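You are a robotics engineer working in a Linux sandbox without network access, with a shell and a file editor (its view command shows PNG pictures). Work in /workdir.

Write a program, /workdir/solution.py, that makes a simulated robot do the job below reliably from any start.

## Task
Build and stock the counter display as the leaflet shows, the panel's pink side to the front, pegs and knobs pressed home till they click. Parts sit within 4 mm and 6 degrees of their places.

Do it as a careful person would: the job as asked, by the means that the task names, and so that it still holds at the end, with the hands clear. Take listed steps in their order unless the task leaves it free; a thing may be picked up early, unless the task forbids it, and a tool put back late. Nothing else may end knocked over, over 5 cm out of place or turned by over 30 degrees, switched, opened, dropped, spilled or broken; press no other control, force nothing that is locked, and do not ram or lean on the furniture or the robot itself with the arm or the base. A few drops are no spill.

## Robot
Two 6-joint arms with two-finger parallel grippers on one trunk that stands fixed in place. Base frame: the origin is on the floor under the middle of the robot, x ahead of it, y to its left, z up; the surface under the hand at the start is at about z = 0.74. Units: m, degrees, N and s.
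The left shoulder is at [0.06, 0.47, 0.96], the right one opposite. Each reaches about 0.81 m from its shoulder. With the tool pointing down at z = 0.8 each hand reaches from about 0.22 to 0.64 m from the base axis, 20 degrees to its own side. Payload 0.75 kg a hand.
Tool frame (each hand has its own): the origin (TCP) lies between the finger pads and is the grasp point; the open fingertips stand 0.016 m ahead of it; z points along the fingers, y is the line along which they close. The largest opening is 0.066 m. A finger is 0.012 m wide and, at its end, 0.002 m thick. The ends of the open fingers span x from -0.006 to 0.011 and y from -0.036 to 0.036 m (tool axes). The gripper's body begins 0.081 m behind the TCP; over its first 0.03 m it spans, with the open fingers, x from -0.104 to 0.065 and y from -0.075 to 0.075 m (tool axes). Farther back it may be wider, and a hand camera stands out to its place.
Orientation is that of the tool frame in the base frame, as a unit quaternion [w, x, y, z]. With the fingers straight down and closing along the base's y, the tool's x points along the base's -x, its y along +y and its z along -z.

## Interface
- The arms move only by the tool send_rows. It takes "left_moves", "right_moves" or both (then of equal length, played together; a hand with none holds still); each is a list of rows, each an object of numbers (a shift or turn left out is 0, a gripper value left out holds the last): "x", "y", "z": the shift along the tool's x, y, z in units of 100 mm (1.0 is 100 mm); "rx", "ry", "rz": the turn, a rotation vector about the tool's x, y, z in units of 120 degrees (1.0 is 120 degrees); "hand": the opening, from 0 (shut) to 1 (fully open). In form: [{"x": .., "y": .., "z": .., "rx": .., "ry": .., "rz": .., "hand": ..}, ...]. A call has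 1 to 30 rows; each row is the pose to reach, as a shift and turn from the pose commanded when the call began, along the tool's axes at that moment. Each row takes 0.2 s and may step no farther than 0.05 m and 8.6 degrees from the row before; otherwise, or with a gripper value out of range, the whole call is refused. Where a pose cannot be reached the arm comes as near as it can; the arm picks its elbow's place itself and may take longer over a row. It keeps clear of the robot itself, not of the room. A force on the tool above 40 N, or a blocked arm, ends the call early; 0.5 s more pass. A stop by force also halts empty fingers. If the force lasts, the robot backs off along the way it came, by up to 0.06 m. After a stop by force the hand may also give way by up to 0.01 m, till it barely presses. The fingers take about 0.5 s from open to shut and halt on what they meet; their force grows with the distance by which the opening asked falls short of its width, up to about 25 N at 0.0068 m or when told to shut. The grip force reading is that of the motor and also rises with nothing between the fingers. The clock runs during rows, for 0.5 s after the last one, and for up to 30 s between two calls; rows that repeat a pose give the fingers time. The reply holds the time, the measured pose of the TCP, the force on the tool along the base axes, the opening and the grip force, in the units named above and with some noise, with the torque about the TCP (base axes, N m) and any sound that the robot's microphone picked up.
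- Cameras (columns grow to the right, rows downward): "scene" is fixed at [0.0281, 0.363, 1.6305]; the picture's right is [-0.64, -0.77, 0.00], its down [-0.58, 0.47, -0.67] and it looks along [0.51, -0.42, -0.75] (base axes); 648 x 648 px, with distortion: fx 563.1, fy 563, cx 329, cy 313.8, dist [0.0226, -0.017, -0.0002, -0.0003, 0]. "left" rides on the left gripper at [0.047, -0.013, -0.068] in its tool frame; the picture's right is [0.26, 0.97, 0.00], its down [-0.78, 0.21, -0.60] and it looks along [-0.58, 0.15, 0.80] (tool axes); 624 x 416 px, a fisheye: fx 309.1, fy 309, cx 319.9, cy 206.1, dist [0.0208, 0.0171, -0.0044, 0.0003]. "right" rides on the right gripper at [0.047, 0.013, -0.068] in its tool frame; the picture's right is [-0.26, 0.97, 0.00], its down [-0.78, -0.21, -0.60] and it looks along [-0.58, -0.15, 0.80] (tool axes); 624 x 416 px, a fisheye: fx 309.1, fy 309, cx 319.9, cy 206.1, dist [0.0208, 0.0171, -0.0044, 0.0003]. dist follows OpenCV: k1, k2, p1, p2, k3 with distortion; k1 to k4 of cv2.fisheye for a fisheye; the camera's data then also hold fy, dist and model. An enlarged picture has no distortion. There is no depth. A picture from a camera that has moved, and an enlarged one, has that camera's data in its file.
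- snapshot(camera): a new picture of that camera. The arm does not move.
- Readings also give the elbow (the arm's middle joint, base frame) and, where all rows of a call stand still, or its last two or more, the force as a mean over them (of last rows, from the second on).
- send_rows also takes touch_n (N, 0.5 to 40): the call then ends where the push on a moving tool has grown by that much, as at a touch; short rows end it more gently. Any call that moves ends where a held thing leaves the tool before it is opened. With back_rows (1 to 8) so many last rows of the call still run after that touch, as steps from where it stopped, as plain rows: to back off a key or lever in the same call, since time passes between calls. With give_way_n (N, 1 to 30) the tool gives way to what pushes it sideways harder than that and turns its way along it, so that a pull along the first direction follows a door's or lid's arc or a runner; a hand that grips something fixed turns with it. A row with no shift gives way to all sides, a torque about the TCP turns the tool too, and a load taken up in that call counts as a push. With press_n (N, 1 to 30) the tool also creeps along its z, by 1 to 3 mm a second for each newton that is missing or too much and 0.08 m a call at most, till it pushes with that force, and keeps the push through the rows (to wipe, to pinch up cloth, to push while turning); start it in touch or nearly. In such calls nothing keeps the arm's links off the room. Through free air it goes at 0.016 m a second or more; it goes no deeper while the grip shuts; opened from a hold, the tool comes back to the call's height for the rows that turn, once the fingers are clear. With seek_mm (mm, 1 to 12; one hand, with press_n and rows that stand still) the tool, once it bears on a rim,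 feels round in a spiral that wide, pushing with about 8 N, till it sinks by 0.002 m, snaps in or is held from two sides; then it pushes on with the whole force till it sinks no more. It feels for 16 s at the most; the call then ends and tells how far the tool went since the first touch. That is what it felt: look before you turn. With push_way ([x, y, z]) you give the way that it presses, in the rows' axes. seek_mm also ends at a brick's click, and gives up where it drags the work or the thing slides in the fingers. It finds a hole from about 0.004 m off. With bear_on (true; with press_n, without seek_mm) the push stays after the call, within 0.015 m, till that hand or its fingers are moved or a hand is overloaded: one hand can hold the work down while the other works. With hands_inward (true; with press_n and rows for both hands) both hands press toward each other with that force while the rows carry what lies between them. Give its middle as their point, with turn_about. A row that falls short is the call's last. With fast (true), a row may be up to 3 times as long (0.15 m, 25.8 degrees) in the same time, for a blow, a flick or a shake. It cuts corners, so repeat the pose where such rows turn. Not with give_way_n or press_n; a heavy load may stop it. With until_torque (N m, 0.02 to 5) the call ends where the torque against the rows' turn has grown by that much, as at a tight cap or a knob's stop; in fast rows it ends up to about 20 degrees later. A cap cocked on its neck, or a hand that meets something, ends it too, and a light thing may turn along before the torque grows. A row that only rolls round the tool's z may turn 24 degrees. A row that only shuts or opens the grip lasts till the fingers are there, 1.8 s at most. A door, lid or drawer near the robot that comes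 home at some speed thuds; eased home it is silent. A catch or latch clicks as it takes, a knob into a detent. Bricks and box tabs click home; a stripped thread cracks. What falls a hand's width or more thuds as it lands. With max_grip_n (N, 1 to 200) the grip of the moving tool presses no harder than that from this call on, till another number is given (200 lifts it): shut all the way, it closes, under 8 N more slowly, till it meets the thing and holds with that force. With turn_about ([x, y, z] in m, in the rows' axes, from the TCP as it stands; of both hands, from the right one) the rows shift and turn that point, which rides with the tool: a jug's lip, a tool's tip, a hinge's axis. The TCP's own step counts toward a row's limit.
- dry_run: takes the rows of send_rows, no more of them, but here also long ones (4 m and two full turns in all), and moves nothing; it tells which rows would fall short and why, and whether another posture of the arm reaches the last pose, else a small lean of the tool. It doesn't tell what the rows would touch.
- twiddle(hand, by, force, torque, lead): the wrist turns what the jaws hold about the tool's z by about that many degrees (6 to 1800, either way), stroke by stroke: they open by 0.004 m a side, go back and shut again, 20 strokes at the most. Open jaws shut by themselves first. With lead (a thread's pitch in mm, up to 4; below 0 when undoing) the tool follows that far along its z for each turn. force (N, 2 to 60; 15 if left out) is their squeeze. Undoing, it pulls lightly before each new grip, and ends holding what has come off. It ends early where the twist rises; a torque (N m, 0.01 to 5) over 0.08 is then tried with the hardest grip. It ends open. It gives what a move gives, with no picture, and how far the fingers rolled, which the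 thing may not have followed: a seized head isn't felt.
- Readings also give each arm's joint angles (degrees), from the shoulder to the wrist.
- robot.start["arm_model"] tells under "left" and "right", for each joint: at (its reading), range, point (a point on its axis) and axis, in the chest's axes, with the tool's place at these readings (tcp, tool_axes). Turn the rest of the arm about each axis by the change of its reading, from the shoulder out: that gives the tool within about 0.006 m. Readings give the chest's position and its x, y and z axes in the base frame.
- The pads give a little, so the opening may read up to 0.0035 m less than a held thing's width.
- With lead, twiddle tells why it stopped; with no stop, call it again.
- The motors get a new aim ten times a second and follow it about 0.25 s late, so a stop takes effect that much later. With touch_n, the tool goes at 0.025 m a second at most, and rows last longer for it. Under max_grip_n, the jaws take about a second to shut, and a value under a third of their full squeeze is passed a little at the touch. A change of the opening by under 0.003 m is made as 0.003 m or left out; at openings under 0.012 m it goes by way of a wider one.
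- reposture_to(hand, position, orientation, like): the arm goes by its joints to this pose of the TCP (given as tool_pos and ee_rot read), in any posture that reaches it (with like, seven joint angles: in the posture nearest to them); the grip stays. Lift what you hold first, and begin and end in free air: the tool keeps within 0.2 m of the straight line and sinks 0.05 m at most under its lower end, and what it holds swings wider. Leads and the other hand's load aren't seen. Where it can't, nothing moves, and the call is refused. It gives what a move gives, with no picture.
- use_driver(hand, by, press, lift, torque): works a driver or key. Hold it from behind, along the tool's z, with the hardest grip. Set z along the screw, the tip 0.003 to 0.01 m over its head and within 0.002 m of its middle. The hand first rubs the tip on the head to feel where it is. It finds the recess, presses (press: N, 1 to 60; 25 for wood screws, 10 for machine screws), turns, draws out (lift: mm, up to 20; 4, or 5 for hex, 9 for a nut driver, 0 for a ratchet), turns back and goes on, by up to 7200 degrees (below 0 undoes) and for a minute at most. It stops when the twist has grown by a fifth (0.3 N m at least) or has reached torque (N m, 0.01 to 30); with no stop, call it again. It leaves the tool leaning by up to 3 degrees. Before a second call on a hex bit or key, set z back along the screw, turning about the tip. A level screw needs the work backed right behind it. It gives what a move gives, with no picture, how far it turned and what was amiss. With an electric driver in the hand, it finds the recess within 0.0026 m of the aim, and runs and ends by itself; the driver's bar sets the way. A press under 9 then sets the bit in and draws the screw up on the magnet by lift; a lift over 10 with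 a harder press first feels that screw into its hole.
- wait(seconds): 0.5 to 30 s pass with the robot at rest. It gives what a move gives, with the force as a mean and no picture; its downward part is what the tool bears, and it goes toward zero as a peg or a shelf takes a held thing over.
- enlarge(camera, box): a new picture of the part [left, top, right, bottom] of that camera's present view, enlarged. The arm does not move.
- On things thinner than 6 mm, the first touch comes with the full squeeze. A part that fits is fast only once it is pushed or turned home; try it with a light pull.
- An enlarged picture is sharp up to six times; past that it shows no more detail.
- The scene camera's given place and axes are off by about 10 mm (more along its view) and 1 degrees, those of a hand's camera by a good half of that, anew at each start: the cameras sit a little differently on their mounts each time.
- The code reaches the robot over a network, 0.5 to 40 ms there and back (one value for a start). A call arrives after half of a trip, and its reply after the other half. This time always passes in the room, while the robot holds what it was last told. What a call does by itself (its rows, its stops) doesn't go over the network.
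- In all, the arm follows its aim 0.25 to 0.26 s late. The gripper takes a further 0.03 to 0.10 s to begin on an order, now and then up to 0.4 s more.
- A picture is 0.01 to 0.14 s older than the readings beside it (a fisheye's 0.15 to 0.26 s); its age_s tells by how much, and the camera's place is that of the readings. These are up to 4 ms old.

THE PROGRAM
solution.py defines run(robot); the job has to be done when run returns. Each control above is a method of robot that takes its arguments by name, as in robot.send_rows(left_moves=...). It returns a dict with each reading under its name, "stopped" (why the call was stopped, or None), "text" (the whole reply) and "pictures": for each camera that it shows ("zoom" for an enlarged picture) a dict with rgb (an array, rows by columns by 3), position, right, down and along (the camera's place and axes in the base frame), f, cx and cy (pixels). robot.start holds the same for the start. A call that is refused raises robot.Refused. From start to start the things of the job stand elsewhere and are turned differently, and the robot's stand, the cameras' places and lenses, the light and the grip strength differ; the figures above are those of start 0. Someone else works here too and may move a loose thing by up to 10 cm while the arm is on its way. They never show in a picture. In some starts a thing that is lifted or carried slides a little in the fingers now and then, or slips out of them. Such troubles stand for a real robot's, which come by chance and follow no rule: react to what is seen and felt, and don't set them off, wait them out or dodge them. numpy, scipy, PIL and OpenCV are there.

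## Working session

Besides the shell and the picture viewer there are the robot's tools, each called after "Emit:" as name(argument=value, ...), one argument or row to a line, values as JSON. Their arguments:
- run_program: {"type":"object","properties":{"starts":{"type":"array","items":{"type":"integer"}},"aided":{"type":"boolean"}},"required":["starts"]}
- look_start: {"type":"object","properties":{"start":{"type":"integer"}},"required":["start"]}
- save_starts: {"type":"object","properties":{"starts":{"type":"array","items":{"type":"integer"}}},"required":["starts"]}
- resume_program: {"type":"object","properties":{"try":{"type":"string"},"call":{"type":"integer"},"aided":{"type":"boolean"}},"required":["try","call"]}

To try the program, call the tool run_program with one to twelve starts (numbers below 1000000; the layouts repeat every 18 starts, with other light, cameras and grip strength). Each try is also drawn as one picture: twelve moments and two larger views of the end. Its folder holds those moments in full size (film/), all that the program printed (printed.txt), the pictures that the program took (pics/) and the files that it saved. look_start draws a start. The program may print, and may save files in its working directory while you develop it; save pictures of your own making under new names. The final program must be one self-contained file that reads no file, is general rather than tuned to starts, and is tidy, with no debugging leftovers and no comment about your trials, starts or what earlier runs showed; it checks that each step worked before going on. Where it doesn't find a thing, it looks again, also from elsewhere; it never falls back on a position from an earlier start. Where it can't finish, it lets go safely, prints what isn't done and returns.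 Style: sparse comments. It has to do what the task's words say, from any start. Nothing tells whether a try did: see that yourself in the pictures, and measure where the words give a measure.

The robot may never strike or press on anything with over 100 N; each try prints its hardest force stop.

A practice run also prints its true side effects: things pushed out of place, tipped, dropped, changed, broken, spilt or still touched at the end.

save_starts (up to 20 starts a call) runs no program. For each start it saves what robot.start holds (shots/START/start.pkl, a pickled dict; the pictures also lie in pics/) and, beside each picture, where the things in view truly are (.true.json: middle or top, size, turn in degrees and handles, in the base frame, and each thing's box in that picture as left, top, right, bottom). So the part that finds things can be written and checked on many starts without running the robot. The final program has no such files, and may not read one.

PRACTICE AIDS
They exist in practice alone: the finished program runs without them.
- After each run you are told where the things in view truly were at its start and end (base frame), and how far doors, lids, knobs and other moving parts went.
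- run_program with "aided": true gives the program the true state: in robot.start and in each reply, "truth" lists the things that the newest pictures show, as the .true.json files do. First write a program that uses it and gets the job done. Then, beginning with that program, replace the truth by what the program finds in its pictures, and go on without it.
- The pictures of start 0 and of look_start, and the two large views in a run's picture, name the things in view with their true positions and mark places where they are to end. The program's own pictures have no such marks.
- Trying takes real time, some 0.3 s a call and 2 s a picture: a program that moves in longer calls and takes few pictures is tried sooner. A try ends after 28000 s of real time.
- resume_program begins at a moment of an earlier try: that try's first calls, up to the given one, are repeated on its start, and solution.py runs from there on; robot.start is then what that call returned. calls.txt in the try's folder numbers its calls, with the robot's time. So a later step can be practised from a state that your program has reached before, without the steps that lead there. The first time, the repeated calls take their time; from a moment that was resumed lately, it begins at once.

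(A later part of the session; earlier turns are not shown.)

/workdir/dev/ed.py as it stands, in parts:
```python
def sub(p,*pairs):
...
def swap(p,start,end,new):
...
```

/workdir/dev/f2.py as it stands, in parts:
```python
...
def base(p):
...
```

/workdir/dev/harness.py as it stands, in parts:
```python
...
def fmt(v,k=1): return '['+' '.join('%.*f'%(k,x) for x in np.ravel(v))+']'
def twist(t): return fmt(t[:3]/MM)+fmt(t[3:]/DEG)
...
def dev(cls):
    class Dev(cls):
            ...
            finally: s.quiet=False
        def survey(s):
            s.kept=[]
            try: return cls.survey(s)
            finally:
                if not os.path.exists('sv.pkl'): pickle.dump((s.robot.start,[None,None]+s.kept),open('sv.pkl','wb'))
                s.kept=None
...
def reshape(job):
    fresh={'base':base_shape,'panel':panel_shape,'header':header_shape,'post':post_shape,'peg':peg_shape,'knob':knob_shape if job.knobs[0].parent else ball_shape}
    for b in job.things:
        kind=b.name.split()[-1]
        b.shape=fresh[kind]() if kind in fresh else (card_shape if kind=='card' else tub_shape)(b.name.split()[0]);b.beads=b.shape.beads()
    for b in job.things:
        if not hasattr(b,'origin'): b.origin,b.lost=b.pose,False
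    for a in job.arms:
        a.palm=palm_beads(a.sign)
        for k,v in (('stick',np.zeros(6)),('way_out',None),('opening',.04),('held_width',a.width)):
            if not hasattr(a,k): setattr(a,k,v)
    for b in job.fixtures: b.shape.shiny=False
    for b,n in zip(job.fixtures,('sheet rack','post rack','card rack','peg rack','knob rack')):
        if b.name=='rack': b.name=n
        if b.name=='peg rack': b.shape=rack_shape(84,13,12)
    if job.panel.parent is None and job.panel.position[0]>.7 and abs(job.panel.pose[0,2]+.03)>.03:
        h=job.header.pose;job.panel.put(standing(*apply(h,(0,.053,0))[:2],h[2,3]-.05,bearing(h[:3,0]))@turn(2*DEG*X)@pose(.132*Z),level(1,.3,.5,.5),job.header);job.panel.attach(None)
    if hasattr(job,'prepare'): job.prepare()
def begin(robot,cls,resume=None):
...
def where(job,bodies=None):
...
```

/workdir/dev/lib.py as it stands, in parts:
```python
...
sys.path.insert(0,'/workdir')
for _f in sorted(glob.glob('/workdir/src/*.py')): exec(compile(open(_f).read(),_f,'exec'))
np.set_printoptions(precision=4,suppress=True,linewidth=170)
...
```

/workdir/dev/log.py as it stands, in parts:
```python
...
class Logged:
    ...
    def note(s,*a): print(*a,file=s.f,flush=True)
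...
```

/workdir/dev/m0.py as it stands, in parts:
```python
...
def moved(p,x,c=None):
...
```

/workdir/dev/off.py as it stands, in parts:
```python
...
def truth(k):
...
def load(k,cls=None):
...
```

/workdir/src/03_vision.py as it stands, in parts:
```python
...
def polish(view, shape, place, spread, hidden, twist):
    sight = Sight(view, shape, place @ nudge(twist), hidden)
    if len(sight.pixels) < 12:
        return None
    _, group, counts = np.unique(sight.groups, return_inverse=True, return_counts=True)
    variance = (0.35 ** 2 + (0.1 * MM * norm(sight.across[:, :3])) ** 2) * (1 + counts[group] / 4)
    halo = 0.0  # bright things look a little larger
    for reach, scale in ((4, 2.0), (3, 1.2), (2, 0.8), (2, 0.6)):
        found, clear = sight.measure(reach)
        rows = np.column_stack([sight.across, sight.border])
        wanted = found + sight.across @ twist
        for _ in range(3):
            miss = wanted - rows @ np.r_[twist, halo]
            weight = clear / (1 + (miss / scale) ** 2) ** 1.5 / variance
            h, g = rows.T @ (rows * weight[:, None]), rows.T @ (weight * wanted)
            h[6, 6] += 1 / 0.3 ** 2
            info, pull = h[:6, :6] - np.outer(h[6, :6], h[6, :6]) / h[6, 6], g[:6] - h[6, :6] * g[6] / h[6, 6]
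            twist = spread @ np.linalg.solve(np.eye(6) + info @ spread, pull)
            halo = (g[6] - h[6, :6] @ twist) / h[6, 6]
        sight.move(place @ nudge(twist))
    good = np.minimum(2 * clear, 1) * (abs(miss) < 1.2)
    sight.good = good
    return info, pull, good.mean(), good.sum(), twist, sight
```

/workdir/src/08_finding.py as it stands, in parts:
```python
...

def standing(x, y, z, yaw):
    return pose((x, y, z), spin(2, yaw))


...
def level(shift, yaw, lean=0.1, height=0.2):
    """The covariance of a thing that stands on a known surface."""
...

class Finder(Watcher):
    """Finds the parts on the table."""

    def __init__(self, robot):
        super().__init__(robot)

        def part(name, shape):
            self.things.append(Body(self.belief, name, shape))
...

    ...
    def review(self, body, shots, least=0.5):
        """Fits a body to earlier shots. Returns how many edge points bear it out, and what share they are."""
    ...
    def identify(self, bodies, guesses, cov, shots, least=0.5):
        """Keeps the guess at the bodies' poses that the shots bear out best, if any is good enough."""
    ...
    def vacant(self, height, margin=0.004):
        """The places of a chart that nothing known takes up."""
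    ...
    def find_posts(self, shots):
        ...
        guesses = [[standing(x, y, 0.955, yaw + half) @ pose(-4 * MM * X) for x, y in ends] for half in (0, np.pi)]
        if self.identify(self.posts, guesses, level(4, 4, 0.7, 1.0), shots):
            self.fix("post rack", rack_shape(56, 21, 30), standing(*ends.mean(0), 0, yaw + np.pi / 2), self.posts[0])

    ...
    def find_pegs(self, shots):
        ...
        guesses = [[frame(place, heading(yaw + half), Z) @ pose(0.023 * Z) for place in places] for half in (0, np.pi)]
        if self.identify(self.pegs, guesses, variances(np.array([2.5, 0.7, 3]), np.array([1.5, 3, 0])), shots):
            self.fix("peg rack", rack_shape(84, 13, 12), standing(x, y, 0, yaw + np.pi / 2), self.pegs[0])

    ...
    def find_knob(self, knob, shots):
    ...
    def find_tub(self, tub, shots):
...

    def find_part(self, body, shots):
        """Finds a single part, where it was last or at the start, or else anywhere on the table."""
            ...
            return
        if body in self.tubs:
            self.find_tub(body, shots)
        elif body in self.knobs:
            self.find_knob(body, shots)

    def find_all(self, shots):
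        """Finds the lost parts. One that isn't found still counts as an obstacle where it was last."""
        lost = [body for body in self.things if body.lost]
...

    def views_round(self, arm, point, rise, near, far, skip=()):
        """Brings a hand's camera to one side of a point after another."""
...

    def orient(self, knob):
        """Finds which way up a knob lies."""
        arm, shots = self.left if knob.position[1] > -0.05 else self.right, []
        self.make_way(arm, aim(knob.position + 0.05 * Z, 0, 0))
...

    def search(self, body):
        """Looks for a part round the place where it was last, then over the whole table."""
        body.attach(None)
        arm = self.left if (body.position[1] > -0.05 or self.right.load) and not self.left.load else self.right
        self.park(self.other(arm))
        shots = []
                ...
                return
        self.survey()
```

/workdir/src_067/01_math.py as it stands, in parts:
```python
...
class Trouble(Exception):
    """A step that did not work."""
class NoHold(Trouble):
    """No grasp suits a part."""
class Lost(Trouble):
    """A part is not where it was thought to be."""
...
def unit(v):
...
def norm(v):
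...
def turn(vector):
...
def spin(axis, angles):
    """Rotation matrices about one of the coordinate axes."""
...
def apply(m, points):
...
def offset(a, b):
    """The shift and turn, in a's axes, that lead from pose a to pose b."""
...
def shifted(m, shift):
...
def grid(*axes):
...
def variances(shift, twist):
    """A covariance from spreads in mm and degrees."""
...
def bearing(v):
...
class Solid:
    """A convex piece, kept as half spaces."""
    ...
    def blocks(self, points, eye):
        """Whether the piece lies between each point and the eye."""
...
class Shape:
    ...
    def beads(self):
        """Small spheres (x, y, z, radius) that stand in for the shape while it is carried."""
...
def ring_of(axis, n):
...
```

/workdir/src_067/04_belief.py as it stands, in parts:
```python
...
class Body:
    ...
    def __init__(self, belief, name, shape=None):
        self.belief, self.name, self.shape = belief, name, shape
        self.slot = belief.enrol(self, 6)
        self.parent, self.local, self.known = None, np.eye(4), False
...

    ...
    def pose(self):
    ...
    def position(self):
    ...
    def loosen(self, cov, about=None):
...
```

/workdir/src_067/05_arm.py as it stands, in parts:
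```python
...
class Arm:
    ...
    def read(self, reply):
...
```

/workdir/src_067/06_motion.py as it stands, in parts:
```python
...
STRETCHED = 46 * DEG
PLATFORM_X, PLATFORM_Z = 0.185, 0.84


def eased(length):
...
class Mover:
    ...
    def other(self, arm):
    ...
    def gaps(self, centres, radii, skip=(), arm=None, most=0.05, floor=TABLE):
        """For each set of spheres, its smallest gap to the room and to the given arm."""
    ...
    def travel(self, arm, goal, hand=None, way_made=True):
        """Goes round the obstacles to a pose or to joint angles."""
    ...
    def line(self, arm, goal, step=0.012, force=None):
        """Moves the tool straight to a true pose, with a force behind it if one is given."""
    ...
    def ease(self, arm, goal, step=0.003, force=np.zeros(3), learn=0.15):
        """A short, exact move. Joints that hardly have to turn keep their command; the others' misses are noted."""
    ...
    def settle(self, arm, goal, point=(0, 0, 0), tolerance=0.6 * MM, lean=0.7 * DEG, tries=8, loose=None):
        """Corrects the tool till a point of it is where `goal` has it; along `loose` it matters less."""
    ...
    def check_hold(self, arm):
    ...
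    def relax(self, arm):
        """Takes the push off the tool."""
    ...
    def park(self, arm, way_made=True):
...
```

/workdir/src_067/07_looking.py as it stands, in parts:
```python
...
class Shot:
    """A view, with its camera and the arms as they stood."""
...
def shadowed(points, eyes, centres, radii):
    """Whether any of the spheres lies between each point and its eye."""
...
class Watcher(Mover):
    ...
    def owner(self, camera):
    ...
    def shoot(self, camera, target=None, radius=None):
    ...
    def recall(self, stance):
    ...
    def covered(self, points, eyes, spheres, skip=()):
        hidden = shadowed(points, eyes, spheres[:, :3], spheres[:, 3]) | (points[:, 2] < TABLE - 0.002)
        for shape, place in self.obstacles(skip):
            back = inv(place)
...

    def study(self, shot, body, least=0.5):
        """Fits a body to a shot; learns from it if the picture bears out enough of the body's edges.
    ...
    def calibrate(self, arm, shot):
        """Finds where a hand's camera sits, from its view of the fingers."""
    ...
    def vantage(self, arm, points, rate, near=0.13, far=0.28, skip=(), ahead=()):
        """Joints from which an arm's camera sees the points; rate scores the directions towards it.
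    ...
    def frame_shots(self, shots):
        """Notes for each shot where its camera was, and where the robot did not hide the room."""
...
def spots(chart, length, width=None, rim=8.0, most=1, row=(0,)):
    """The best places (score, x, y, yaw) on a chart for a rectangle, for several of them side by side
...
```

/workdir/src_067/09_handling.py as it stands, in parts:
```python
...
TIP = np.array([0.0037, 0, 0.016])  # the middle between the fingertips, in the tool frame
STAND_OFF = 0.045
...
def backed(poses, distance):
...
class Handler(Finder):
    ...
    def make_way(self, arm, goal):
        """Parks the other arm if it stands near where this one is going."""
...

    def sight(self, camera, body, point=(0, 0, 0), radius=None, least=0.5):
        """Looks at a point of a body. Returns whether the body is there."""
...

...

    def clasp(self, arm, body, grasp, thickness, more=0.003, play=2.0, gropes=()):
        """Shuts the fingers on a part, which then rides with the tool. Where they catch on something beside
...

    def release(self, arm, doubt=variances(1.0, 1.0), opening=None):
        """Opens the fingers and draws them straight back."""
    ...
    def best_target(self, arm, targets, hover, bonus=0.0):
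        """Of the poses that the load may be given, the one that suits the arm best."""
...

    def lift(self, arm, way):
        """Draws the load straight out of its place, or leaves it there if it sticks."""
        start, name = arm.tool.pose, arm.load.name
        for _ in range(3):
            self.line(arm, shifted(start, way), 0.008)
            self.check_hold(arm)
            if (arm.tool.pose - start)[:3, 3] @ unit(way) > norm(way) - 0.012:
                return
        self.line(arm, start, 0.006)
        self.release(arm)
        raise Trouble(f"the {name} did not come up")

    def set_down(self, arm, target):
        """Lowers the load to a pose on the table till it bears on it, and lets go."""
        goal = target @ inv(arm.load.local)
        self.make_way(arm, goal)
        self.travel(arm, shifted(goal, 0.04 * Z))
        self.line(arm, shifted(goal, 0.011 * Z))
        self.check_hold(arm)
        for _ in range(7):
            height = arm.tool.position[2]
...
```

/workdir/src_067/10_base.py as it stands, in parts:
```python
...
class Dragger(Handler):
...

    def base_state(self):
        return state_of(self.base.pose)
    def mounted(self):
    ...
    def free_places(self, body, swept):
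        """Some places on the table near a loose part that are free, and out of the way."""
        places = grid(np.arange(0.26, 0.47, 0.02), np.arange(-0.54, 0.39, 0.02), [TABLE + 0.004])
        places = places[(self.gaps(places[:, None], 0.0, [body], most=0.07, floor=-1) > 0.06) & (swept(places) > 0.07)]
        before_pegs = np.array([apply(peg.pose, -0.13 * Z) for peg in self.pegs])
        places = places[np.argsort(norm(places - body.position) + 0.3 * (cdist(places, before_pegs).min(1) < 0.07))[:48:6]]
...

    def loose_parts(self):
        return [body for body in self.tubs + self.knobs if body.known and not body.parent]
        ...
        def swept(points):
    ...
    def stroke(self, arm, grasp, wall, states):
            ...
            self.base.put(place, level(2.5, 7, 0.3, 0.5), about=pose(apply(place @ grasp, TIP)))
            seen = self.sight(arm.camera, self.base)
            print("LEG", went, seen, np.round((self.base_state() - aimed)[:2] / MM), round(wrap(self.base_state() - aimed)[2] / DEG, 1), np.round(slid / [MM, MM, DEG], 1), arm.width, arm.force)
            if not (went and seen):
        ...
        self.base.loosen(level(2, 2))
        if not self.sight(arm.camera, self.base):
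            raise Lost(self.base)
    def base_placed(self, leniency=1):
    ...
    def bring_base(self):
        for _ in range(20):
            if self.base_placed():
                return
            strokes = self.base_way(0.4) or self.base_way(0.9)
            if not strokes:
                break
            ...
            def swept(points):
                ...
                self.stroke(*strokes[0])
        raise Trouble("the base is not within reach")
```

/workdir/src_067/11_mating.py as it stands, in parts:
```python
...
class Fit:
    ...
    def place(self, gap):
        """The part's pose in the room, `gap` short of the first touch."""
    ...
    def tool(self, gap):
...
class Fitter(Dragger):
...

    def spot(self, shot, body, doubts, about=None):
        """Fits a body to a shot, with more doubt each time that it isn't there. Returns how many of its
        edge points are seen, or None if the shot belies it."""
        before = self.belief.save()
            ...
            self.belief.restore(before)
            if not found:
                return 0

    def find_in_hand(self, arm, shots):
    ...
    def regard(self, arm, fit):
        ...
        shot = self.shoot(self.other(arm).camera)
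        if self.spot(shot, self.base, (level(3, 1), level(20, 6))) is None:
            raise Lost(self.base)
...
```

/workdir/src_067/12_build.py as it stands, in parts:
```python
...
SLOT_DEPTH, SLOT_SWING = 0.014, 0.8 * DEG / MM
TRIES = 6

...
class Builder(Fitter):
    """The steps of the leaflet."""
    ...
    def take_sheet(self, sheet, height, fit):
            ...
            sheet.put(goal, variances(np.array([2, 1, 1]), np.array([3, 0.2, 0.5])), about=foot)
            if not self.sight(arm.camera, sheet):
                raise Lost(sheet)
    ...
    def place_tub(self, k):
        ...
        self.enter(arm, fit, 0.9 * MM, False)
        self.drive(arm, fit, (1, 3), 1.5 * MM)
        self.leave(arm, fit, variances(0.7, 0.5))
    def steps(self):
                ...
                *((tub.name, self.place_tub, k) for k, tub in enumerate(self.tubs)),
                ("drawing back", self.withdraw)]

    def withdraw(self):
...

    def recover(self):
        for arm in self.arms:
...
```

```bash
cd /workdir; cat > /tmp/e.py <<'E'
from ed import *
sub('06_motion.py',('''PLATFORM_X, PLATFORM_Z = 0.185, 0.84
''','''PLATFORM_X, PLATFORM_Z = 0.185, 0.84
PLATFORM = Solid(grid((-1, PLATFORM_X), (-1, 1), (0, PLATFORM_Z)))  # what the robot stands on
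'''))
sub('07_looking.py',('''        hidden = shadowed(points, eyes, spheres[:, :3], spheres[:, 3]) | (points[:, 2] < TABLE - 0.002)
''','''        hidden = shadowed(points, eyes, spheres[:, :3], spheres[:, 3]) | PLATFORM.blocks(points, eyes)
        hidden |= points[:, 2] < TABLE - 0.002
'''))
sub('04_belief.py',('''        self.belief, self.name, self.shape = belief, name, shape
''','''        self.belief, self.name, self.kind, self.shape = belief, name, name.split()[-1], shape
'''))
sub('08_finding.py',('''

def standing(''','''# For a part on its side: its middle, the tilt of its axis, the middle's height, its footprint, and its rolls.
LYING = {"post": ((4, 0, -100), 90, 11.5, (215, 23), (0, 90, 180, 270)), "peg": ((0, 0, -22), 85.6, 7.9, (58, 11), (90,)),
         "tub": ((0, 0, -21), 90, 20.5, (42, 40), (0,)), "card": ((0, 0, -28), 90, 5.3, (82, 50), (90, 270))}


def lying(kind, roll):
    """The pose of a part that lies along x round the origin."""
    middle, tilt, height = LYING[kind][:3]
    return pose(height * MM * Z, spin(1, tilt * DEG) @ spin(2, roll * DEG)) @ pose(-MM * np.array(middle))


def standing('''),
('''        if body in self.tubs:
            self.find_tub(body, shots)
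        elif body in self.knobs:
            self.find_knob(body, shots)
''','''        if body in self.tubs:
            self.find_tub(body, shots)
        elif body in self.knobs:
            self.find_knob(body, shots)
        if not body.known and body.origin is not None and body.kind in LYING:
            self.find_fallen(body, shots)
'''),
('''    def find_part(self''','''    def find_fallen(self, body, shots):
        height, size, rolls = LYING[body.kind][2:]
        turns = np.arange(0, 360, 20 if body in self.tubs else 180) * DEG
        rests = [turn(angle * Z) @ lying(body.kind, roll) for angle in turns for roll in rolls]
        rests += [turn(np.pi * X)] * (body in self.tubs)
        for floor in (TABLE, TABLE + BASE_HEIGHT * MM):
            chart = self.chart(shots, body.shape.colour, floor + height * MM) * self.vacant(floor + 0.007)
            for score, x, y, yaw in spots(chart, *size, most=2):
                guesses = [[standing(x, y, floor, yaw) @ rest] for rest in rests]
                if score > 0.15 and self.identify([body], guesses, variances(3, 4), shots, 0.55):
                    return

    def find_part(self'''),
('''    def views_round(self''','''    def free_arm(self, point):
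        return self.left if (point[1] > -0.05 or self.right.load) and not self.left.load else self.right

    def views_round(self'''),
('''self.left if knob.position[1] > -0.05 else self.right, []''','''self.free_arm(knob.position), []'''),
('''        arm = self.left if (body.position[1] > -0.05 or self.right.load) and not self.left.load else self.right
''','''        arm = self.free_arm(body.position)
'''))
swap('09_handling.py','    def sight(self','    def clasp(','''    def sight(self, camera, body, point=(0, 0, 0), radius=None):
        """Looks at a point of a body. Returns the share of the body's edges that the picture bears out."""
        found = self.study(self.shoot(camera, None if radius is None else apply(body.pose, point), radius), body, 0.42)
        return found[0] if found else 0.0

    def approach(self, arm, body, grasp, opening, doubt, radius=None, tolerance=1 * MM):
        """Brings the open fingers round a part, having looked at it from close by."""
        arm.opening, shares = opening, []

        def look():
            shares.append(self.sight(arm.camera, body, apply(grasp, TIP), radius))
            if shares[-1] < 0.15 or len(shares) > 1 and max(shares) < 0.48:
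                raise Lost(body)

        edge_on = body in self.cards and body.pose[2, 2] > 0.9
        self.make_way(arm, body.pose @ grasp)
        self.travel(arm, body.pose @ shifted(backed(grasp, STAND_OFF), -0.04 * Y * edge_on), hand=opening)
        body.loosen(doubt)
        look()
        if edge_on:
            self.line(arm, backed(body.pose @ grasp, STAND_OFF))
        self.line(arm, backed(body.pose @ grasp, 0.022))
        self.settle(arm, backed(body.pose @ grasp, 0.022), TIP, 1.5 * tolerance, 1.5 * DEG, 3, arm.tool.pose[:3, 2])
        look()
        self.line(arm, body.pose @ grasp, 0.008)
        self.settle(arm, body.pose @ grasp, TIP, tolerance, 1.0 * DEG, 5)
        print("  > at", body.name, twist(offset(body.pose @ grasp @ pose(TIP), arm.tool.pose @ pose(TIP))), fmt(arm.joints / DEG, 0))

''')
swap('09_handling.py','    def lift(self','    def set_down(','''    def lift(self, arm, way):
        """Draws the load straight out of its place. Rocks it where it sticks, and leaves it if that is no help."""
        start, name, along = arm.tool.pose, arm.load.name, unit(way)
        rocks, stuck, gone = np.vstack([0 * Z, 0.0015 * ring_of(along, 4), 0.003 * ring_of(along, 4)]), 0, 0.0
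        while stuck < len(rocks):
            if gone < (0.03 if stuck else 0.012):
                self.ease(arm, shifted(start, (gone + 0.007) * along + rocks[stuck]), 0.003, (4 if stuck else 1) * along, 0)
            else:
                self.line(arm, shifted(start, way), 0.008)
            self.check_hold(arm)
            before, gone = gone, (arm.tool.pose - start)[:3, 3] @ along
            print("  > lift", stuck, fmt((arm.tool.pose - start)[:3, 3] / MM))
            if gone > norm(way) - 0.008:
                return
            stuck += gone < before + 0.0015
        self.relax(arm)
        self.release(arm)
        raise Trouble(f"the {name} did not come up")

''')
sub('10_base.py',('''            seen = self.sight(arm.camera, self.base)
''','''            seen = self.sight(arm.camera, self.base) > 0.5
'''),('''        if not self.sight(arm.camera, self.base):''','''        if self.sight(arm.camera, self.base) < 0.5:'''),
('''        raise Trouble("the base is not within reach")''','''        raise NoHold("no way to bring the base within reach")'''),
('''    def loose_parts(self''','''    def lay_down(self, arm):
        """Puts the load on the table or, if it can't lie there, back where it was taken from."""
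        part, rests = arm.load, []
        if part.kind in LYING:
            rolls = range(0, 360, 30) if part.kind in ("peg", "tub") else LYING[part.kind][4]
            rests = [lying(part.kind, roll) for roll in rolls]
        if part.kind in ("tub", "knob"):
            rests += [pose((TUB_HEIGHT if part.kind == "tub" else KNOB_FLAT) * MM * Z)]
        if part.kind == "knob":
            rests += [pose(13.7 * MM * Z, spin(1, 93 * DEG) @ spin(2, roll * DEG)) for roll in range(0, 360, 30)]
        targets = np.array([pose(place, spin(2, yaw)) @ rest for place in self.free_places(part, lambda places: 1.0)
                            for yaw in np.arange(0, 360, 30) * DEG for rest in rests] + [part.origin])
        room = self.gaps(apply(targets, part.beads[:, :3]), 0.0, [part], floor=-1)
        bonus = np.r_[np.where(room > 0.015, targets[:, 2, 2], -np.inf)[:-1], -9]
        self.set_down(arm, self.best_target(arm, targets, 0.04 * Z, bonus))
        part.lost = True

    def loose_parts(self'''))
sub('11_mating.py',('''            if not found:
                return 0
''','''            if not found or found[1] < least * found[0]:
                return 0
'''),('''    def spot(self, shot, body, doubts, about=None):
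        """Fits a body to a shot, with more doubt each time that it isn't there. Returns how many of its
        edge points are seen, or None if the shot belies it."""''','''    def spot(self, shot, body, doubts, about=None, least=0):
        """Fits a body to a shot, with more doubt each time that it isn't there. Returns how many of its edge
        points are seen, or None if the shot, with at least so many of them in view, belies it."""'''),
('''(level(3, 1), level(20, 6))) is None''','''(level(3, 1), level(20, 6)), least=100) is None'''))
sub('12_build.py',('''            if not self.sight(arm.camera, sheet):''','''            if self.sight(arm.camera, sheet) < 0.5:'''),
('''(1, 3), 1.5 * MM)''','''(1, 3), 3 * MM)'''),
('''                ("drawing back", self.withdraw)]
''','''                ("last look", self.inspect), ("drawing back", self.withdraw)]

    def inspect(self):
        """Looks the finished display over from the front, and tells of any part that isn't at its place."""
        middle, shots = apply(self.base.pose, (0, 0.02, 0.09)), []
        for arm in self.arms:
            self.park(self.other(arm))
            side = self.base.pose[:3, :3] @ (-0.5 * arm.sign, -1, 0.9)
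            self.travel(arm, self.vantage(arm, middle, lambda ways: 6 * ways @ unit(side), 0.24, 0.34), hand=OPENING)
            shots += [self.shoot(arm.camera), self.shoot(arm.camera, middle + 0.07 * arm.sign * Y, 0.11)]
        self.review(self.base, shots)
        for part in self.mounted():
            good, share = self.review(part, shots, 0.4)
            print("  > last", part.name, round(good), round(share, 2))
            if share < 0.2:
                print(f"the {part.name} is not seen at its place")
'''))
swap('12_build.py','    def recover(self',None,'''    def recover(self, regrasp):
        """Draws the load out of any fit, finds what is lost, and brings the base back if it has been moved."""
        for arm in self.arms:
            with contextlib.suppress(Lost):
                self.check_hold(arm)
            if arm.load and arm.way_out is not None:
                self.line(arm, arm.way_out, 0.006)
            arm.way_out = None
            if regrasp and arm.load and arm.load.kind in ("post", "peg", "knob", "tub"):
                self.lay_down(arm)
        for body in self.things:
            if body.lost and body.origin is not None:
                self.search(body)
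        if self.base_brought and not self.base_placed(1.3):
            self.withdraw()
            with contextlib.suppress(NoHold):
                self.bring_base()

    def persist(self, step, *parts):
        """Does a step, and sets things right and tries again where it goes wrong."""
        for attempt in range(TRIES):
            try:
                if attempt:
                    self.recover(attempt % 3 == 0)
                return step(*parts)
            except Trouble as trouble:
                print(trouble)
        raise Trouble(f"given up after {TRIES} tries")

    def let_go(self):
        """Puts down what the hands hold, and draws them back."""
        for arm in self.arms:
            with contextlib.suppress(Trouble, self.robot.Refused):
                if arm.load and arm.way_out is not None:
                    self.line(arm, arm.way_out, 0.006)
                if arm.load:
                    self.lay_down(arm)
        for arm in self.arms:
            with contextlib.suppress(Trouble, self.robot.Refused):
                if arm.load:
                    self.release(arm)
                self.park(arm)


def run(robot):
    builder = Builder(robot)
    steps = builder.steps()
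    for done, (_, step, *parts) in enumerate(steps):
        try:
            builder.persist(step, *parts)
        except (Trouble, robot.Refused) as trouble:
            builder.let_go()
            print(f"Stopped ({trouble}). Not done:", ", ".join(name for name, *_ in steps[done:]))
            return
    print("All steps of the leaflet are done.")
''')
sub('10_base.py',('''    def base_state(self):''','''    base_brought = False

    def base_state(self):'''),('''            if self.base_placed():
                return
''','''            if self.base_placed():
                self.base_brought = True
                return
'''))
sub('12_build.py',('TRIES = 6','TRIES = 8'))
sub('/workdir/dev/harness.py',("""    for b in job.things:
        if not hasattr(b,'origin')""","""    for b in job.things+job.fixtures: b.kind=b.name.split()[-1]
    job.base_brought=job.base_brought or job.base_placed(1.3)
    for b in job.things:
        if not hasattr(b,'origin')"""))
E
./py /tmp/e.py
cat > dev/mk.py <<'E'
"""concatenates src into the self-contained program"""
import glob,re,sys
s=''.join(open(f).read() for f in sorted(glob.glob('/workdir/src/*.py')))
def cut(pattern,n=None):
    global s
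    s,k=re.subn(pattern,'',s)
    assert k and (n is None or k==n),(pattern,k)
cut(r'    def report\(self.*\n.*\n\n',1)
cut(r'    def peek\(self.*\n.*\n\n',1)
cut(r' *print\("(  >|LEG|GRASP).*\n')
cut(r' *self\.report\(.*\n')
cut(r' *self\.index = keep\n',1)
cut(r' *sight\.good = good\n',1)
assert s.count('good.sum(), twist, sight')==1
s=s.replace('good.sum(), twist, sight','good.sum()')
compile(s,'solution.py','exec')
assert not re.search(r'\bfmt\(|\btwist\(|peek|report',s)
open(sys.argv[1],'w').write(s)
print(len(s.splitlines()),'lines',len(s),'chars; longest',max(map(len,s.splitlines())))
E
./py mk.py /workdir/final.py; grep -n 'print(' final.py; cat solution.py; cat dev/t11.py
```

```text
2677 lines 136652 chars; longest 136
2617:                print(f"the {part.name} is not seen at its place")
2649:                print(trouble)
2675:            print(f"Stopped ({trouble}). Not done:", ", ".join(name for name, *_ in steps[done:]))
2677:    print("All steps of the leaflet are done.")
import sys; sys.path.insert(0,'/workdir/dev')
from harness import *
def run(robot):
    w=begin(robot,Builder);lib.TRIES=4
    print(steps(w,w.steps()))
from dry import *
import dry as D
def go(k,work=None,verbose=False):
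    if work is not None: lib.WORK[:2]=work
    w=dry_world(k,Builder);T=truth(k)
    for parts in (w.posts,w.pegs,w.knobs): parts.sort(key=lambda p:-p.position[1])
    for b in w.knobs:
        t=min((t for t in T if 'knob' in t['name']),key=lambda t:norm(t['centre']-b.position)) if k!=16 else None
        if t: b.local=pose(t['centre'],spin(2,(t['yaw']-90)*DEG)@spin(1,t['tilt']*DEG))
    def orient(knob): knob.shape=knob_shape()
    w.orient=orient
    out=[]
    def pr(*a):
        if a[0] in('GRASP','GRASP brace'): out.append('%s:%s'%(str(a[1])[:6] if a[0]=='GRASP' else 'brace',a[-1]))
        elif a[0]=='  > braced': out.append('J3=%s'%a[-1].split()[2])
        elif isinstance(a[0],Exception): out.append('!!'+str(a[0]))
    lib.print=pr
    def stroke(arm,grasp,wall,states): w.base.local=base_pose(states[-1]);out.append('stroke')
    w.stroke=stroke
    def draw_out(arm,foot,most): arm.joints=arm.solve(shifted(arm.tool.pose,(-.01,0,.05)))[0]
    w.draw_out=draw_out
    old=w.leave
    def leave(arm,fit,*a,**k): out.append('@%s%d'%(arm.side[0],arm.joints[2]/DEG));old(arm,fit,*a,**k)
    w.leave=leave
    def sd(arm,target):
        b=arm.load;Builder.set_down(w,arm,target);b.local=target
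    w.set_down=sd
    def press(arm,fit,*a): arm.joints=arm.solve(fit.tool(-fit.depth))[0];return True
    w.press=press
    for name,f,*a in w.steps()[1:]:
        t0=time.time();out.append('| '+name.split()[0][:5])
        try: w.persist(f,*a)
        except Trouble as e: out.append('FAILED');break
    print(k,work,' '.join(out),flush=True)
if __name__=='__main__':
    lib.TRIES=2
    for a in sys.argv[1:]:
        k,*wk=a.split(',');go(int(k),[float(v) for v in wk] or None)
```

```bash
cd /workdir; cat > /tmp/e.py <<'E'
from ed import *
sub('09_handling.py',('if gone > norm(way) - 0.008:','if gone > norm(way) - 0.012:'))
sub('10_base.py',('''        places = places[(self.gaps(places[:, None], 0.0, [body], most=0.07, floor=-1) > 0.06) & (swept(places) > 0.07)]
''','''        room = np.minimum(self.gaps(places[:, None], 0.0, [body], most=0.07, floor=-1), swept(places) - 0.01)
        places = places[room > min(0.06, room.max() - 0.01)]
'''))
sub('12_build.py',('''            except Trouble as trouble:
                print(trouble)
        raise''','''            except (Trouble, self.robot.Refused) as trouble:
                print(trouble)
        raise'''),('''        except (Trouble, robot.Refused) as trouble:
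            builder.let_go()''','''        except Trouble as trouble:
            builder.let_go()'''))
E
./py /tmp/e.py; cat dev/dry.py
```

```text
from d9 import *
from harness import fmt,twist,reshape,where
import traceback,lib
def dry(cls):
    class Dry(cls):
        rows=0;calls=0;pics=0;worst=9
        def send(s,arm,commands,hand=None,**o):
            s.calls+=1;s.rows+=len(commands)
            if hand is not None: arm.width=hand if hand>0 else getattr(s,'_thick',.01)
            return True
        def follow(s,arm,path,*a,**k):
            cls.follow(s,arm,path,*a,**k);arm.drift*=0;arm.joints=np.array(path[-1]);arm.command=arm.flange(arm.rest(arm.joints));return True
        def ease(s,arm,goal,*a,**k): arm.joints=arm.solve(goal)[0];s.calls+=1;return True
        def press(s,*a): return True
        def resume(s,arm): arm.calls=0
        def settle(s,arm,goal,*a,**k): arm.joints=arm.solve(goal)[0];return True
        def shoot(s,camera,target=None,radius=None): s.pics+=1;return Shot(None,camera,s.arms)
        def study(s,shot,body,least=.5): return .9,100
        def clasp(s,arm,body,grasp,thickness,*a,**k): s._thick=thickness;return cls.clasp(s,arm,body,grasp,thickness,*a,**k)
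    return Dry
def dry_world(k,cls):
    w=world(k,dry(cls));reshape(w);lib.print=lambda *a,**k:None
    for a in w.arms: a.joints=a.solve(aim((0.27,0.45*a.sign,1.07),0,5*DEG))[0]
    return w
def cp(name,cls):
    job,n=pickle.load(open('/workdir/runs/'+name+'.pkl','rb'));job.__class__=dry(cls);reshape(job)
    lib.print=lambda *a,**k:print(*a) if str(a[0]).startswith(('GRASP','no ','the ')) else None
    return job
```

```bash
cd /workdir; export OMP_NUM_THREADS=1 OPENBLAS_NUM_THREADS=1; (./py t11.py 0 & ./py t11.py 9; wait) 2>&1 | tail -20 | cut -c1-1500; cat > solution.py <<'E'
import sys; sys.path.insert(0,'/workdir/dev')
from harness import *
def run(robot):
    w=begin(robot,Builder);lib.TRIES=5
    print(steps(w,w.steps()))
E
```

```text
  File "/workdir/src/10_base.py", line 201, in choose_with_room
    arm, grasp, _ = self.choose(part, grasps, bonus, opening, lift, *rest)
                    ~~~~~~~~~~~^^^^^^^^^^^^^^^^^^^^^^^^^^^^^^^^^^^^^^^^^^^
  File "/workdir/src/09_handling.py", line 74, in choose
    raise NoHold(f"no way to hold the {body.name}")
lib.NoHold: no way to hold the post

During handling of the above exception, another exception occurred:

Traceback (most recent call last):
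  File "/workdir/dev/t11.py", line 38, in <module>
    k,*wk=a.split(',');go(int(k),[float(v) for v in wk] or None)
                       ~~^^^^^^^^^^^^^^^^^^^^^^^^^^^^^^^^^^^^^^^
  File "/workdir/dev/t11.py", line 32, in go
    try: w.persist(f,*a)
         ~~~~~~~~~^^^^^^
  File "/workdir/src/12_build.py", line 319, in persist
    except (Trouble, self.robot.Refused) as trouble:
                     ^^^^^^^^^^^^^^^^^^
AttributeError: 'NoneType' object has no attribute 'Refused'
```

```bash
cd /workdir; cat >> dev/dry.py <<'E'
class _R:
    class Refused(Exception): pass
_dw,_cp=dry_world,cp
def dry_world(k,cls):
    w=_dw(k,cls);w.robot=_R;return w
def cp(name,cls):
    w=_cp(name,cls);w.robot=_R;return w
E
export OMP_NUM_THREADS=1 OPENBLAS_NUM_THREADS=1; (./py t11.py 0 & ./py t11.py 9; wait) 2>&1 | tail -20 | cut -c1-1500
```

```text
0 None | placi green :0.74 black :0.41 stroke | right post:0.87 @l69 | left post:0.65 @l119 | panel panel:-11.21 @l86 | peg peg:-0.05 brace:-0.25 J3=69 @r60 | peg peg:-0.22 brace:0.19 J3=70 @r80 | peg peg:-0.22 brace:-0.06 J3=63 @r63 | peg peg:-0.47 brace:-0.97 J3=54 @r66 | red red ca:-1.02 @r48 | yello yellow:-0.19 @r65 | blue blue c:-0.33 @r74 | purpl purple:0.04 @r76 | heade header:-6.86 @l87 | left knob:-2.05 black :0.79 knob:-2.05 @l122 | right knob:-4.84 !!no way to set the knob down !!no way to set the knob down FAILED
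9 None | placi knob:-0.84 black :0.43 orange:0.78 stroke stroke stroke stroke | right !!no way to hold the post !!no way to hold the post FAILED
```

```bash
cd /workdir; cat dev/d9.py; cat dev/d7.py; cat > dev/u2.py <<'E'
from dry import *
w=dry_world(9,Builder)
where(w);where(w,w.fixtures);print([b.name for b in w.fixtures]);print(w.posts[0].pose,w.base_state())
E
./py u2.py
```

```text
from d8 import *
def synth(k,cls):
    """world 16 (for 16) or 1 with the loose things put where layout k has them"""
    w=world(16 if k==16 else 1,cls);T=truth(k)
    for t in T:
        if t['name']=='display base': w.base.local=standing(*t['centre'][:2],.774,t['yaw']*DEG)
    for b in w.tubs:
        for t in T:
            if 'tub' in t['name'] and b.name.split()[0] in t['name']: b.local=pose(np.add(t['centre'],[0,0,.021]))
    ks=[t for t in T if 'knob' in t['name']]
    for b,t in zip(w.knobs,ks): b.local=pose(t['centre'])
    w.fixtures[-1].local=w.fixtures[-1].local.copy();w.fixtures[-1].local[0,3]=.78
    return w
if __name__=='__main__':
  ims=[]
  for k in range(18):
    w=synth(k,Dragger);im,P=plan_view(w,330);T=truth(k)
    st=w.base_way(.4)
    print(k,np.round(w.base_state()/[1,1,DEG],2),[(t['centre'][:2],t['tilt']) for t in T if 'knob' in t['name']],st and [(a.side[0],np.round(apply(g,TIP)[:2]*1e3).tolist(),round(np.arccos(-g[2,2])/DEG),len(way)-1) for a,g,wd,way in st])
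    for i,(a,g,wd,way) in enumerate(st or []):
        col=[(255,0,0),(0,160,0),(0,0,255),(200,200,0)][i%4]
        for s in way[1::2]: cv2.polylines(im,[P(apply(base_pose(s),np.array([[-165,-75,0],[165,-75,0],[165,75,0],[-165,75,0]])*MM))],True,col,1)
        cv2.polylines(im,[P((base_pose(way)@g)[:,:3,3])],False,col,3)
    ims.append(im)
  mont(ims,'/workdir/v/a.png',4,1)
from d4 import *
def plan_view(w,sc=900):
    im=np.full((int(.8*sc),int(1.3*sc),3),255,np.uint8)
    P=lambda p:np.round(np.stack([(.55-p[...,1])*sc,(.95-p[...,0])*sc],-1)).astype(np.int32)
    for sh,pl in w.obstacles():
        for so in sh.solids: cv2.polylines(im,[cv2.convexHull(P(apply(pl,so.corners)))],True,{'wood':(0,90,160),'pink':(180,0,255),'green':(0,200,0),'orange':(0,140,255)}.get(sh.colour,(0,0,0)),1)
    cv2.line(im,tuple(map(int,P(np.array([.185,.55])))),tuple(map(int,P(np.array([.185,-.7])))),(99,99,99))
    return im,P
if __name__=='__main__':
  ims=[]
  for k in (0,1,4,6,9,11,14,16):
    w,shots=load(k,Finder)
    for s in shots:
        w.recall(s.stance);w.calibrate(w.owner(s.camera),s)
    w.find_all(shots);im,P=plan_view(w,450);ims.append(im)
    w.robot=None;w.lenses=None;pickle.dump(w,open(f'/workdir/data/w_{k}.pkl','wb'))
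  mont(ims,'/workdir/v/a.png',3,1)
base[0.64,-0.127,0.774] panel[0.746,0.203,0.874] heade[0.695,0.203,0.794] post[0.552,0.283,0.956] post[0.552,0.214,0.955] peg[0.488,-0.47,0.761] peg[0.488,-0.423,0.76] peg[0.488,-0.376,0.761] peg[0.488,-0.33,0.761] red c[0.624,-0.44,0.811] yello[0.563,-0.358,0.809] blue [0.624,-0.356,0.811] purpl[0.564,-0.44,0.81] knob[0.459,0.107,0.76] knob[0.403,0.297,0.753] black[0.516,0.101,0.782] orang[0.502,-0.258,0.782] green[0.374,-0.321,0.782]
sheet[0.72,0.203,0.739] post [0.556,0.249,0.74] card [0.594,-0.398,0.74] peg r[0.464,-0.399,0.74] knob [0.46,0.221,0.74] leafl[0.768,-0.34,0.74]
['sheet rack', 'post rack', 'card rack', 'peg rack', 'knob rack', 'leaflet']
[[ 1.      0.0017  0.0007  0.5523]
 [-0.0017  1.     -0.0024  0.2831]
 [-0.0007  0.0024  1.      0.9564]
 [ 0.      0.      0.      1.    ]] [ 0.6396 -0.1269  1.7028]
```

```bash
cd /workdir; cat > dev/u2.py <<'E'
from dry import *
from off import truth
for k in range(18):
    T=truth(k)
    print(k,[(t['name'][:9],t['centre'],t.get('yaw'),t.get('tilt')) for t in T if 'post' in t['name'] and 'knob' not in t['name']][:2])
for k in (0,1,4,6,9,11,14,16):
    w=dry_world(k,Builder);print(k,[np.round(p.pose[:2,0],2) for p in w.posts],np.round(w.pegs[0].pose[:3,2],2))
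E
./py u2.py
```

```text
0 [('grooved p', [0.555, 0.28, 0.854], -180.0, 0), ('grooved p', [0.555, 0.21, 0.854], -180.0, 0)]
1 [('grooved p', [0.555, 0.28, 0.854], -180.0, 0), ('grooved p', [0.555, 0.21, 0.854], -180.0, 0)]
2 [('grooved p', [0.555, 0.28, 0.854], -180.0, 0), ('grooved p', [0.555, 0.21, 0.854], -180.0, 0)]
3 [('grooved p', [0.555, 0.28, 0.854], -180.0, 0), ('grooved p', [0.555, 0.21, 0.854], -180.0, 0)]
4 [('grooved p', [0.555, 0.28, 0.854], -180.0, 0), ('grooved p', [0.555, 0.21, 0.854], -180.0, 0)]
5 [('grooved p', [0.555, 0.28, 0.854], -180.0, 0), ('grooved p', [0.555, 0.21, 0.854], -180.0, 0)]
6 [('grooved p', [0.555, 0.28, 0.854], -180.0, 0), ('grooved p', [0.555, 0.21, 0.854], -180.0, 0)]
7 [('grooved p', [0.555, 0.28, 0.854], -180.0, 0), ('grooved p', [0.555, 0.21, 0.854], -180.0, 0)]
8 [('grooved p', [0.555, 0.28, 0.854], -180.0, 0), ('grooved p', [0.555, 0.21, 0.854], -180.0, 0)]
9 [('grooved p', [0.555, 0.28, 0.854], -180.0, 0), ('grooved p', [0.555, 0.21, 0.854], -180.0, 0)]
10 [('grooved p', [0.555, 0.28, 0.854], -180.0, 0), ('grooved p', [0.555, 0.21, 0.854], -180.0, 0)]
11 [('grooved p', [0.555, 0.28, 0.854], -180.0, 0), ('grooved p', [0.555, 0.21, 0.854], -180.0, 0)]
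12 [('grooved p', [0.555, 0.28, 0.854], -180.0, 0), ('grooved p', [0.555, 0.21, 0.854], -180.0, 0)]
13 [('grooved p', [0.555, 0.28, 0.854], -180.0, 0), ('grooved p', [0.555, 0.21, 0.854], -180.0, 0)]
14 [('grooved p', [0.555, 0.28, 0.854], -180.0, 0), ('grooved p', [0.555, 0.21, 0.854], -180.0, 0)]
15 [('grooved p', [0.555, 0.28, 0.854], -180.0, 0), ('grooved p', [0.555, 0.21, 0.854], -180.0, 0)]
16 [('grooved p', [0.555, 0.33, 0.854], -180.0, 0), ('grooved p', [0.555, 0.26, 0.854], -180.0, 0)]
17 [('grooved p', [0.555, 0.28, 0.854], -180.0, 0), ('grooved p', [0.555, 0.21, 0.854], -180.0, 0)]
0 [array([-1.  ,  0.02]), array([-0.99, -0.11])] [1.   0.01 0.01]
1 [array([-1., -0.]), array([-1.  , -0.08])] [ 1.   -0.07 -0.04]
4 [array([-1.  ,  0.01]), array([-1., -0.])] [ 1.    0.02 -0.  ]
6 [array([-1.,  0.]), array([-1.  ,  0.01])] [ 1.   -0.03 -0.02]
9 [array([ 1., -0.]), array([1.  , 0.04])] [ 1.   -0.07 -0.03]
11 [array([ 1., -0.]), array([1.  , 0.04])] [ 1.   -0.    0.01]
14 [array([-1.  ,  0.02]), array([-1.  , -0.01])] [ 1.   -0.02  0.  ]
16 [array([-1.  ,  0.02]), array([-1.  , -0.02])] [ 1.   -0.03 -0.01]
```

```bash
cd /workdir; cat > dev/u3.py <<'E'
from off import *
import lib
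lib.print=lambda *a:None
k=int(sys.argv[1])
w,shots=load(k,Builder)
now=Shot(None,None,w.arms).stance
for s in shots:
    w.recall(s.stance);w.calibrate(w.owner(s.camera),s)
w.recall(now)
out=[];old=w.review
def review(b,*a):
    r=old(b,*a)
    if b in w.posts: out.append('post%+d %d %.2f'%(round(b.pose[0,0]),*r))
    if b is w.base: out.append('base%d %d %.2f'%(bearing(b.pose[:3,0])/DEG,*r))
    if b is w.pegs[0]: out.append('peg%+d %d %.2f'%(round(b.pose[0,2]),*r))
    return r
w.review=review
w.find_all(shots)
print(k,' | '.join(out),'=>',round(w.posts[0].pose[0,0]),flush=True)
w.robot=None;w.lenses=None;del w.review;pickle.dump(w,open(f'/workdir/data/w_{k}.pkl','wb'))
E
export OMP_NUM_THREADS=1 OPENBLAS_NUM_THREADS=1; (for k in 18 20 21 23 24 26 28 30 0 1 4 6 9 11 14 16; do echo $k; done) | xargs -P 2 -I{} ./py u3.py {} 2>&1 | cut -c1-260
```

```text
20 base92 3514 0.92 | base-87 440 0.12 | post-1 1625 0.81 | post-1 1314 0.79 | post+1 1093 0.74 | post+1 851 0.73 | peg+1 239 0.82 | peg-1 213 0.83 => -1
18 base84 0 0.00 | base-91 2643 0.78 | post+1 620 0.68 | post+1 881 0.70 | post-1 898 0.73 | post-1 1081 0.61 | peg+1 297 0.89 | peg-1 293 0.85 => -1
23 base88 307 0.09 | base-90 3363 0.87 | post+1 782 0.72 | post+1 892 0.68 | post-1 1180 0.78 | post-1 1405 0.76 | peg+1 175 0.89 | peg-1 143 0.88 => -1
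21 base93 796 0.22 | base-86 2739 0.73 | post-1 1397 0.76 | post-1 1272 0.81 | post+1 1049 0.76 | post+1 892 0.79 | peg+1 227 0.87 | peg-1 220 0.89 => -1
26 base91 198 0.07 | base-88 2945 0.86 | post+1 743 0.77 | post+1 942 0.74 | post-1 996 0.76 | post-1 1271 0.71 | peg+1 265 0.89 | peg-1 221 0.81 => -1
24 base90 3442 0.94 | base-89 537 0.16 | post+1 730 0.71 | post+1 779 0.60 | post-1 1037 0.74 | post-1 1356 0.74 | peg+1 228 0.89 | peg-1 182 0.86 => -1
28 base84 3403 0.88 | base-95 1022 0.27 | post-1 1412 0.83 | post-1 982 0.70 | post+1 962 0.77 | post+1 634 0.63 | peg+1 267 0.87 | peg-1 224 0.80 => -1
30 base96 264 0.08 | base-83 2838 0.79 | post+1 770 0.72 | post+1 983 0.77 | post-1 1148 0.76 | post-1 1408 0.77 | peg+1 209 0.93 | peg-1 162 0.77 => -1
1 base92 1230 0.33 | base-87 3629 0.92 | post+1 702 0.70 | post+1 872 0.66 | post-1 1066 0.75 | post-1 1390 0.77 | peg+1 179 0.91 | peg-1 144 0.86 => -1
0 base84 0 0.00 | base-91 2989 0.90 | post+1 599 0.68 | post+1 898 0.74 | post-1 921 0.75 | post-1 1237 0.73 | peg+1 294 0.88 | peg-1 269 0.81 => -1
4 base19 3040 0.92 | base-160 229 0.07 | post+1 813 0.75 | post+1 908 0.71 | post-1 1158 0.74 | post-1 1246 0.69 | peg+1 260 0.87 | peg-1 217 0.78 => -1
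6 base90 3167 0.87 | base-89 539 0.16 | post-1 1467 0.83 | post-1 1031 0.79 | post+1 1000 0.78 | post+1 680 0.72 | peg+1 200 0.92 | peg-1 166 0.88 => -1
9 base97 2767 0.85 | base-87 0 0.00 | post+1 739 0.73 | post+1 948 0.74 | post-1 1099 0.77 | post-1 1379 0.74 | peg+1 137 0.88 | peg-1 140 0.88 => -1
11 base-179 2919 0.88 | base0 512 0.16 | post+1 766 0.69 | post+1 928 0.70 | post-1 1153 0.74 | post-1 1359 0.73 | peg+1 300 0.89 | peg-1 283 0.84 => -1
14 base98 0 0.00 | base-82 3499 0.90 | post+1 793 0.76 | post+1 952 0.72 | post-1 1184 0.81 | post-1 1302 0.70 | peg+1 249 0.88 | peg-1 237 0.86 => -1
16 base87 0 0.00 | base-89 3173 0.83 | post+1 521 0.71 | post+1 881 0.74 | post-1 785 0.75 | post-1 1120 0.68 | peg+1 276 0.85 | peg-1 268 0.82 => -1
```

```bash
cd /workdir; sed -i "s/if b in w.posts: out.*/if b in w.pegs: S.setdefault(round(b.pose[0,2]),[]).append(r)/; /w.base: out/d; /pegs\[0\]: out/d; s/^out=\[\];/S={};/; s/^print(k,.*/print(k,{d:round(np.prod(np.mean(v,0))) for d,v in S.items()},flush=True)/" dev/u3.py
export OMP_NUM_THREADS=1 OPENBLAS_NUM_THREADS=1; (for k in 18 20 21 23 24 26 28 30 0 1 4 6 9 11 14 16; do echo $k; done) | xargs -P 2 -I{} ./py u3.py {} 2>&1 | cut -c1-260 | tr '\n' ';'
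```

```text
20 {1: 229, -1: 208};18 {1: 307, -1: 273};21 {1: 265, -1: 235};23 {1: 226, -1: 198};26 {1: 259, -1: 223};24 {1: 269, -1: 242};28 {1: 243, -1: 206};30 {1: 249, -1: 206};0 {1: 313, -1: 287};1 {1: 232, -1: 204};6 {1: 264, -1: 235};4 {1: 251, -1: 213};9 {1: 224, -1: 203};11 {1: 316, -1: 282};14 {1: 250, -1: 244};16 {1: 290, -1: 264};
```

```bash
cd /workdir; cat > /tmp/e.py <<'E'
from ed import *
sub('08_finding.py',('''    def orient(self, knob):''','''    def tell_ends(self, bodies, middle, axis, cov):
        """Looks from close by whether a row of parts is turned half round an axis through their middles."""
        arm, middle = self.free_arm(bodies[0].position), np.array(middle) * MM
        points = [apply(body.pose, middle) for body in bodies]
        self.travel(arm, self.vantage(arm, points, lambda ways: -6 * (ways[:, 2] - 0.95) ** 2, 0.14, 0.24, bodies))
        shots = [self.shoot(arm.camera, point, 0.04) for point in points]
        self.frame_shots(shots)
        flips = np.eye(4), pose(middle) @ turn(np.pi * axis) @ pose(-middle)
        self.identify(bodies, [[body.pose @ flip for body in bodies] for flip in flips], cov, shots)
        self.park(arm)

    def orient(self, knob):'''),
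('''level(4, 4, 0.7, 1.0), shots)''','''POST_DOUBT, shots)'''),
('''variances(np.array([2.5, 0.7, 3]), np.array([1.5, 3, 0])), shots)''','''PEG_DOUBT, shots)'''),
('''

class Finder(''','''

POST_DOUBT, PEG_DOUBT = level(4, 4, 0.7, 1.0), variances(np.array([2.5, 0.7, 3]), np.array([1.5, 3, 0]))


class Finder('''))
sub('12_build.py',('''        self.survey()
''','''        self.survey()
        self.tell_ends(self.pegs, (0, 0, -23), Y, PEG_DOUBT)
        self.tell_ends(self.posts, (TENON_X, 0, 0), Z, POST_DOUBT)
'''))
sub('/workdir/dev/harness.py',('''        def survey(s):''','''        def tell_ends(s,bodies,*a):
            old=s.review;S=[]
            def review(b,*a): r=old(b,*a);S.append(r);return r
            s.review=review;before=bodies[0].pose
            try: cls.tell_ends(s,bodies,*a)
            finally: del s.review
            s.robot.note('ends',bodies[0].name,fmt(np.mean(np.reshape(S,(2,-1,2)),1),2),twist(offset(before,bodies[0].pose)))
        def survey(s):'''))
E
./py /tmp/e.py; export OMP_NUM_THREADS=1 OPENBLAS_NUM_THREADS=1; (./py t11.py 0 & ./py t11.py 9; wait) 2>&1 | tail -20 | cut -c1-1500
```

```text
0 None | placi green :0.76 black :0.39 stroke | right post:0.88 @l70 | left post:0.65 @l120 | panel panel:-11.3 @l86 | peg peg:0.01 brace:-0.23 J3=69 @r62 | peg peg:-0.14 brace:0.19 J3=70 @r82 | peg peg:-0.13 brace:-0.03 J3=64 @r62 | peg peg:-0.48 brace:-0.92 J3=55 @r69 | red red ca:-1.15 @r46 | yello yellow:-0.21 @r63 | blue blue c:-0.4 @r73 | purpl purple:0.03 @r75 | heade header:-6.85 @l88 | left knob:-2.06 black :0.79 knob:-2.06 @l122 | right !!no way to move the knob !!no way to move the knob FAILED
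9 None | placi knob:-0.84 black :0.43 orange:0.78 stroke stroke stroke stroke | right post:0.84 @l68 | left post:0.66 @l119 | panel panel:-10.05 @l85 | peg peg:-0.3 brace:-0.29 J3=68 @r61 | peg peg:-0.04 brace:0.17 J3=69 @r81 | peg peg:-0.0 brace:-0.09 J3=62 @r64 | peg peg:-0.81 brace:-1.03 J3=53 @r67 | red red ca:-0.99 @r49 | yello yellow:-0.17 @r66 | blue blue c:-0.39 @r80 | purpl purple:0.06 @r77 | heade header:-5.65 @l86 | left knob:0.12 @l77 | right knob:-0.72 @l58 | black black :0.52 @l107 | orang orange:0.46 @r76 | green green :0.5 @r101 | last | drawi
```

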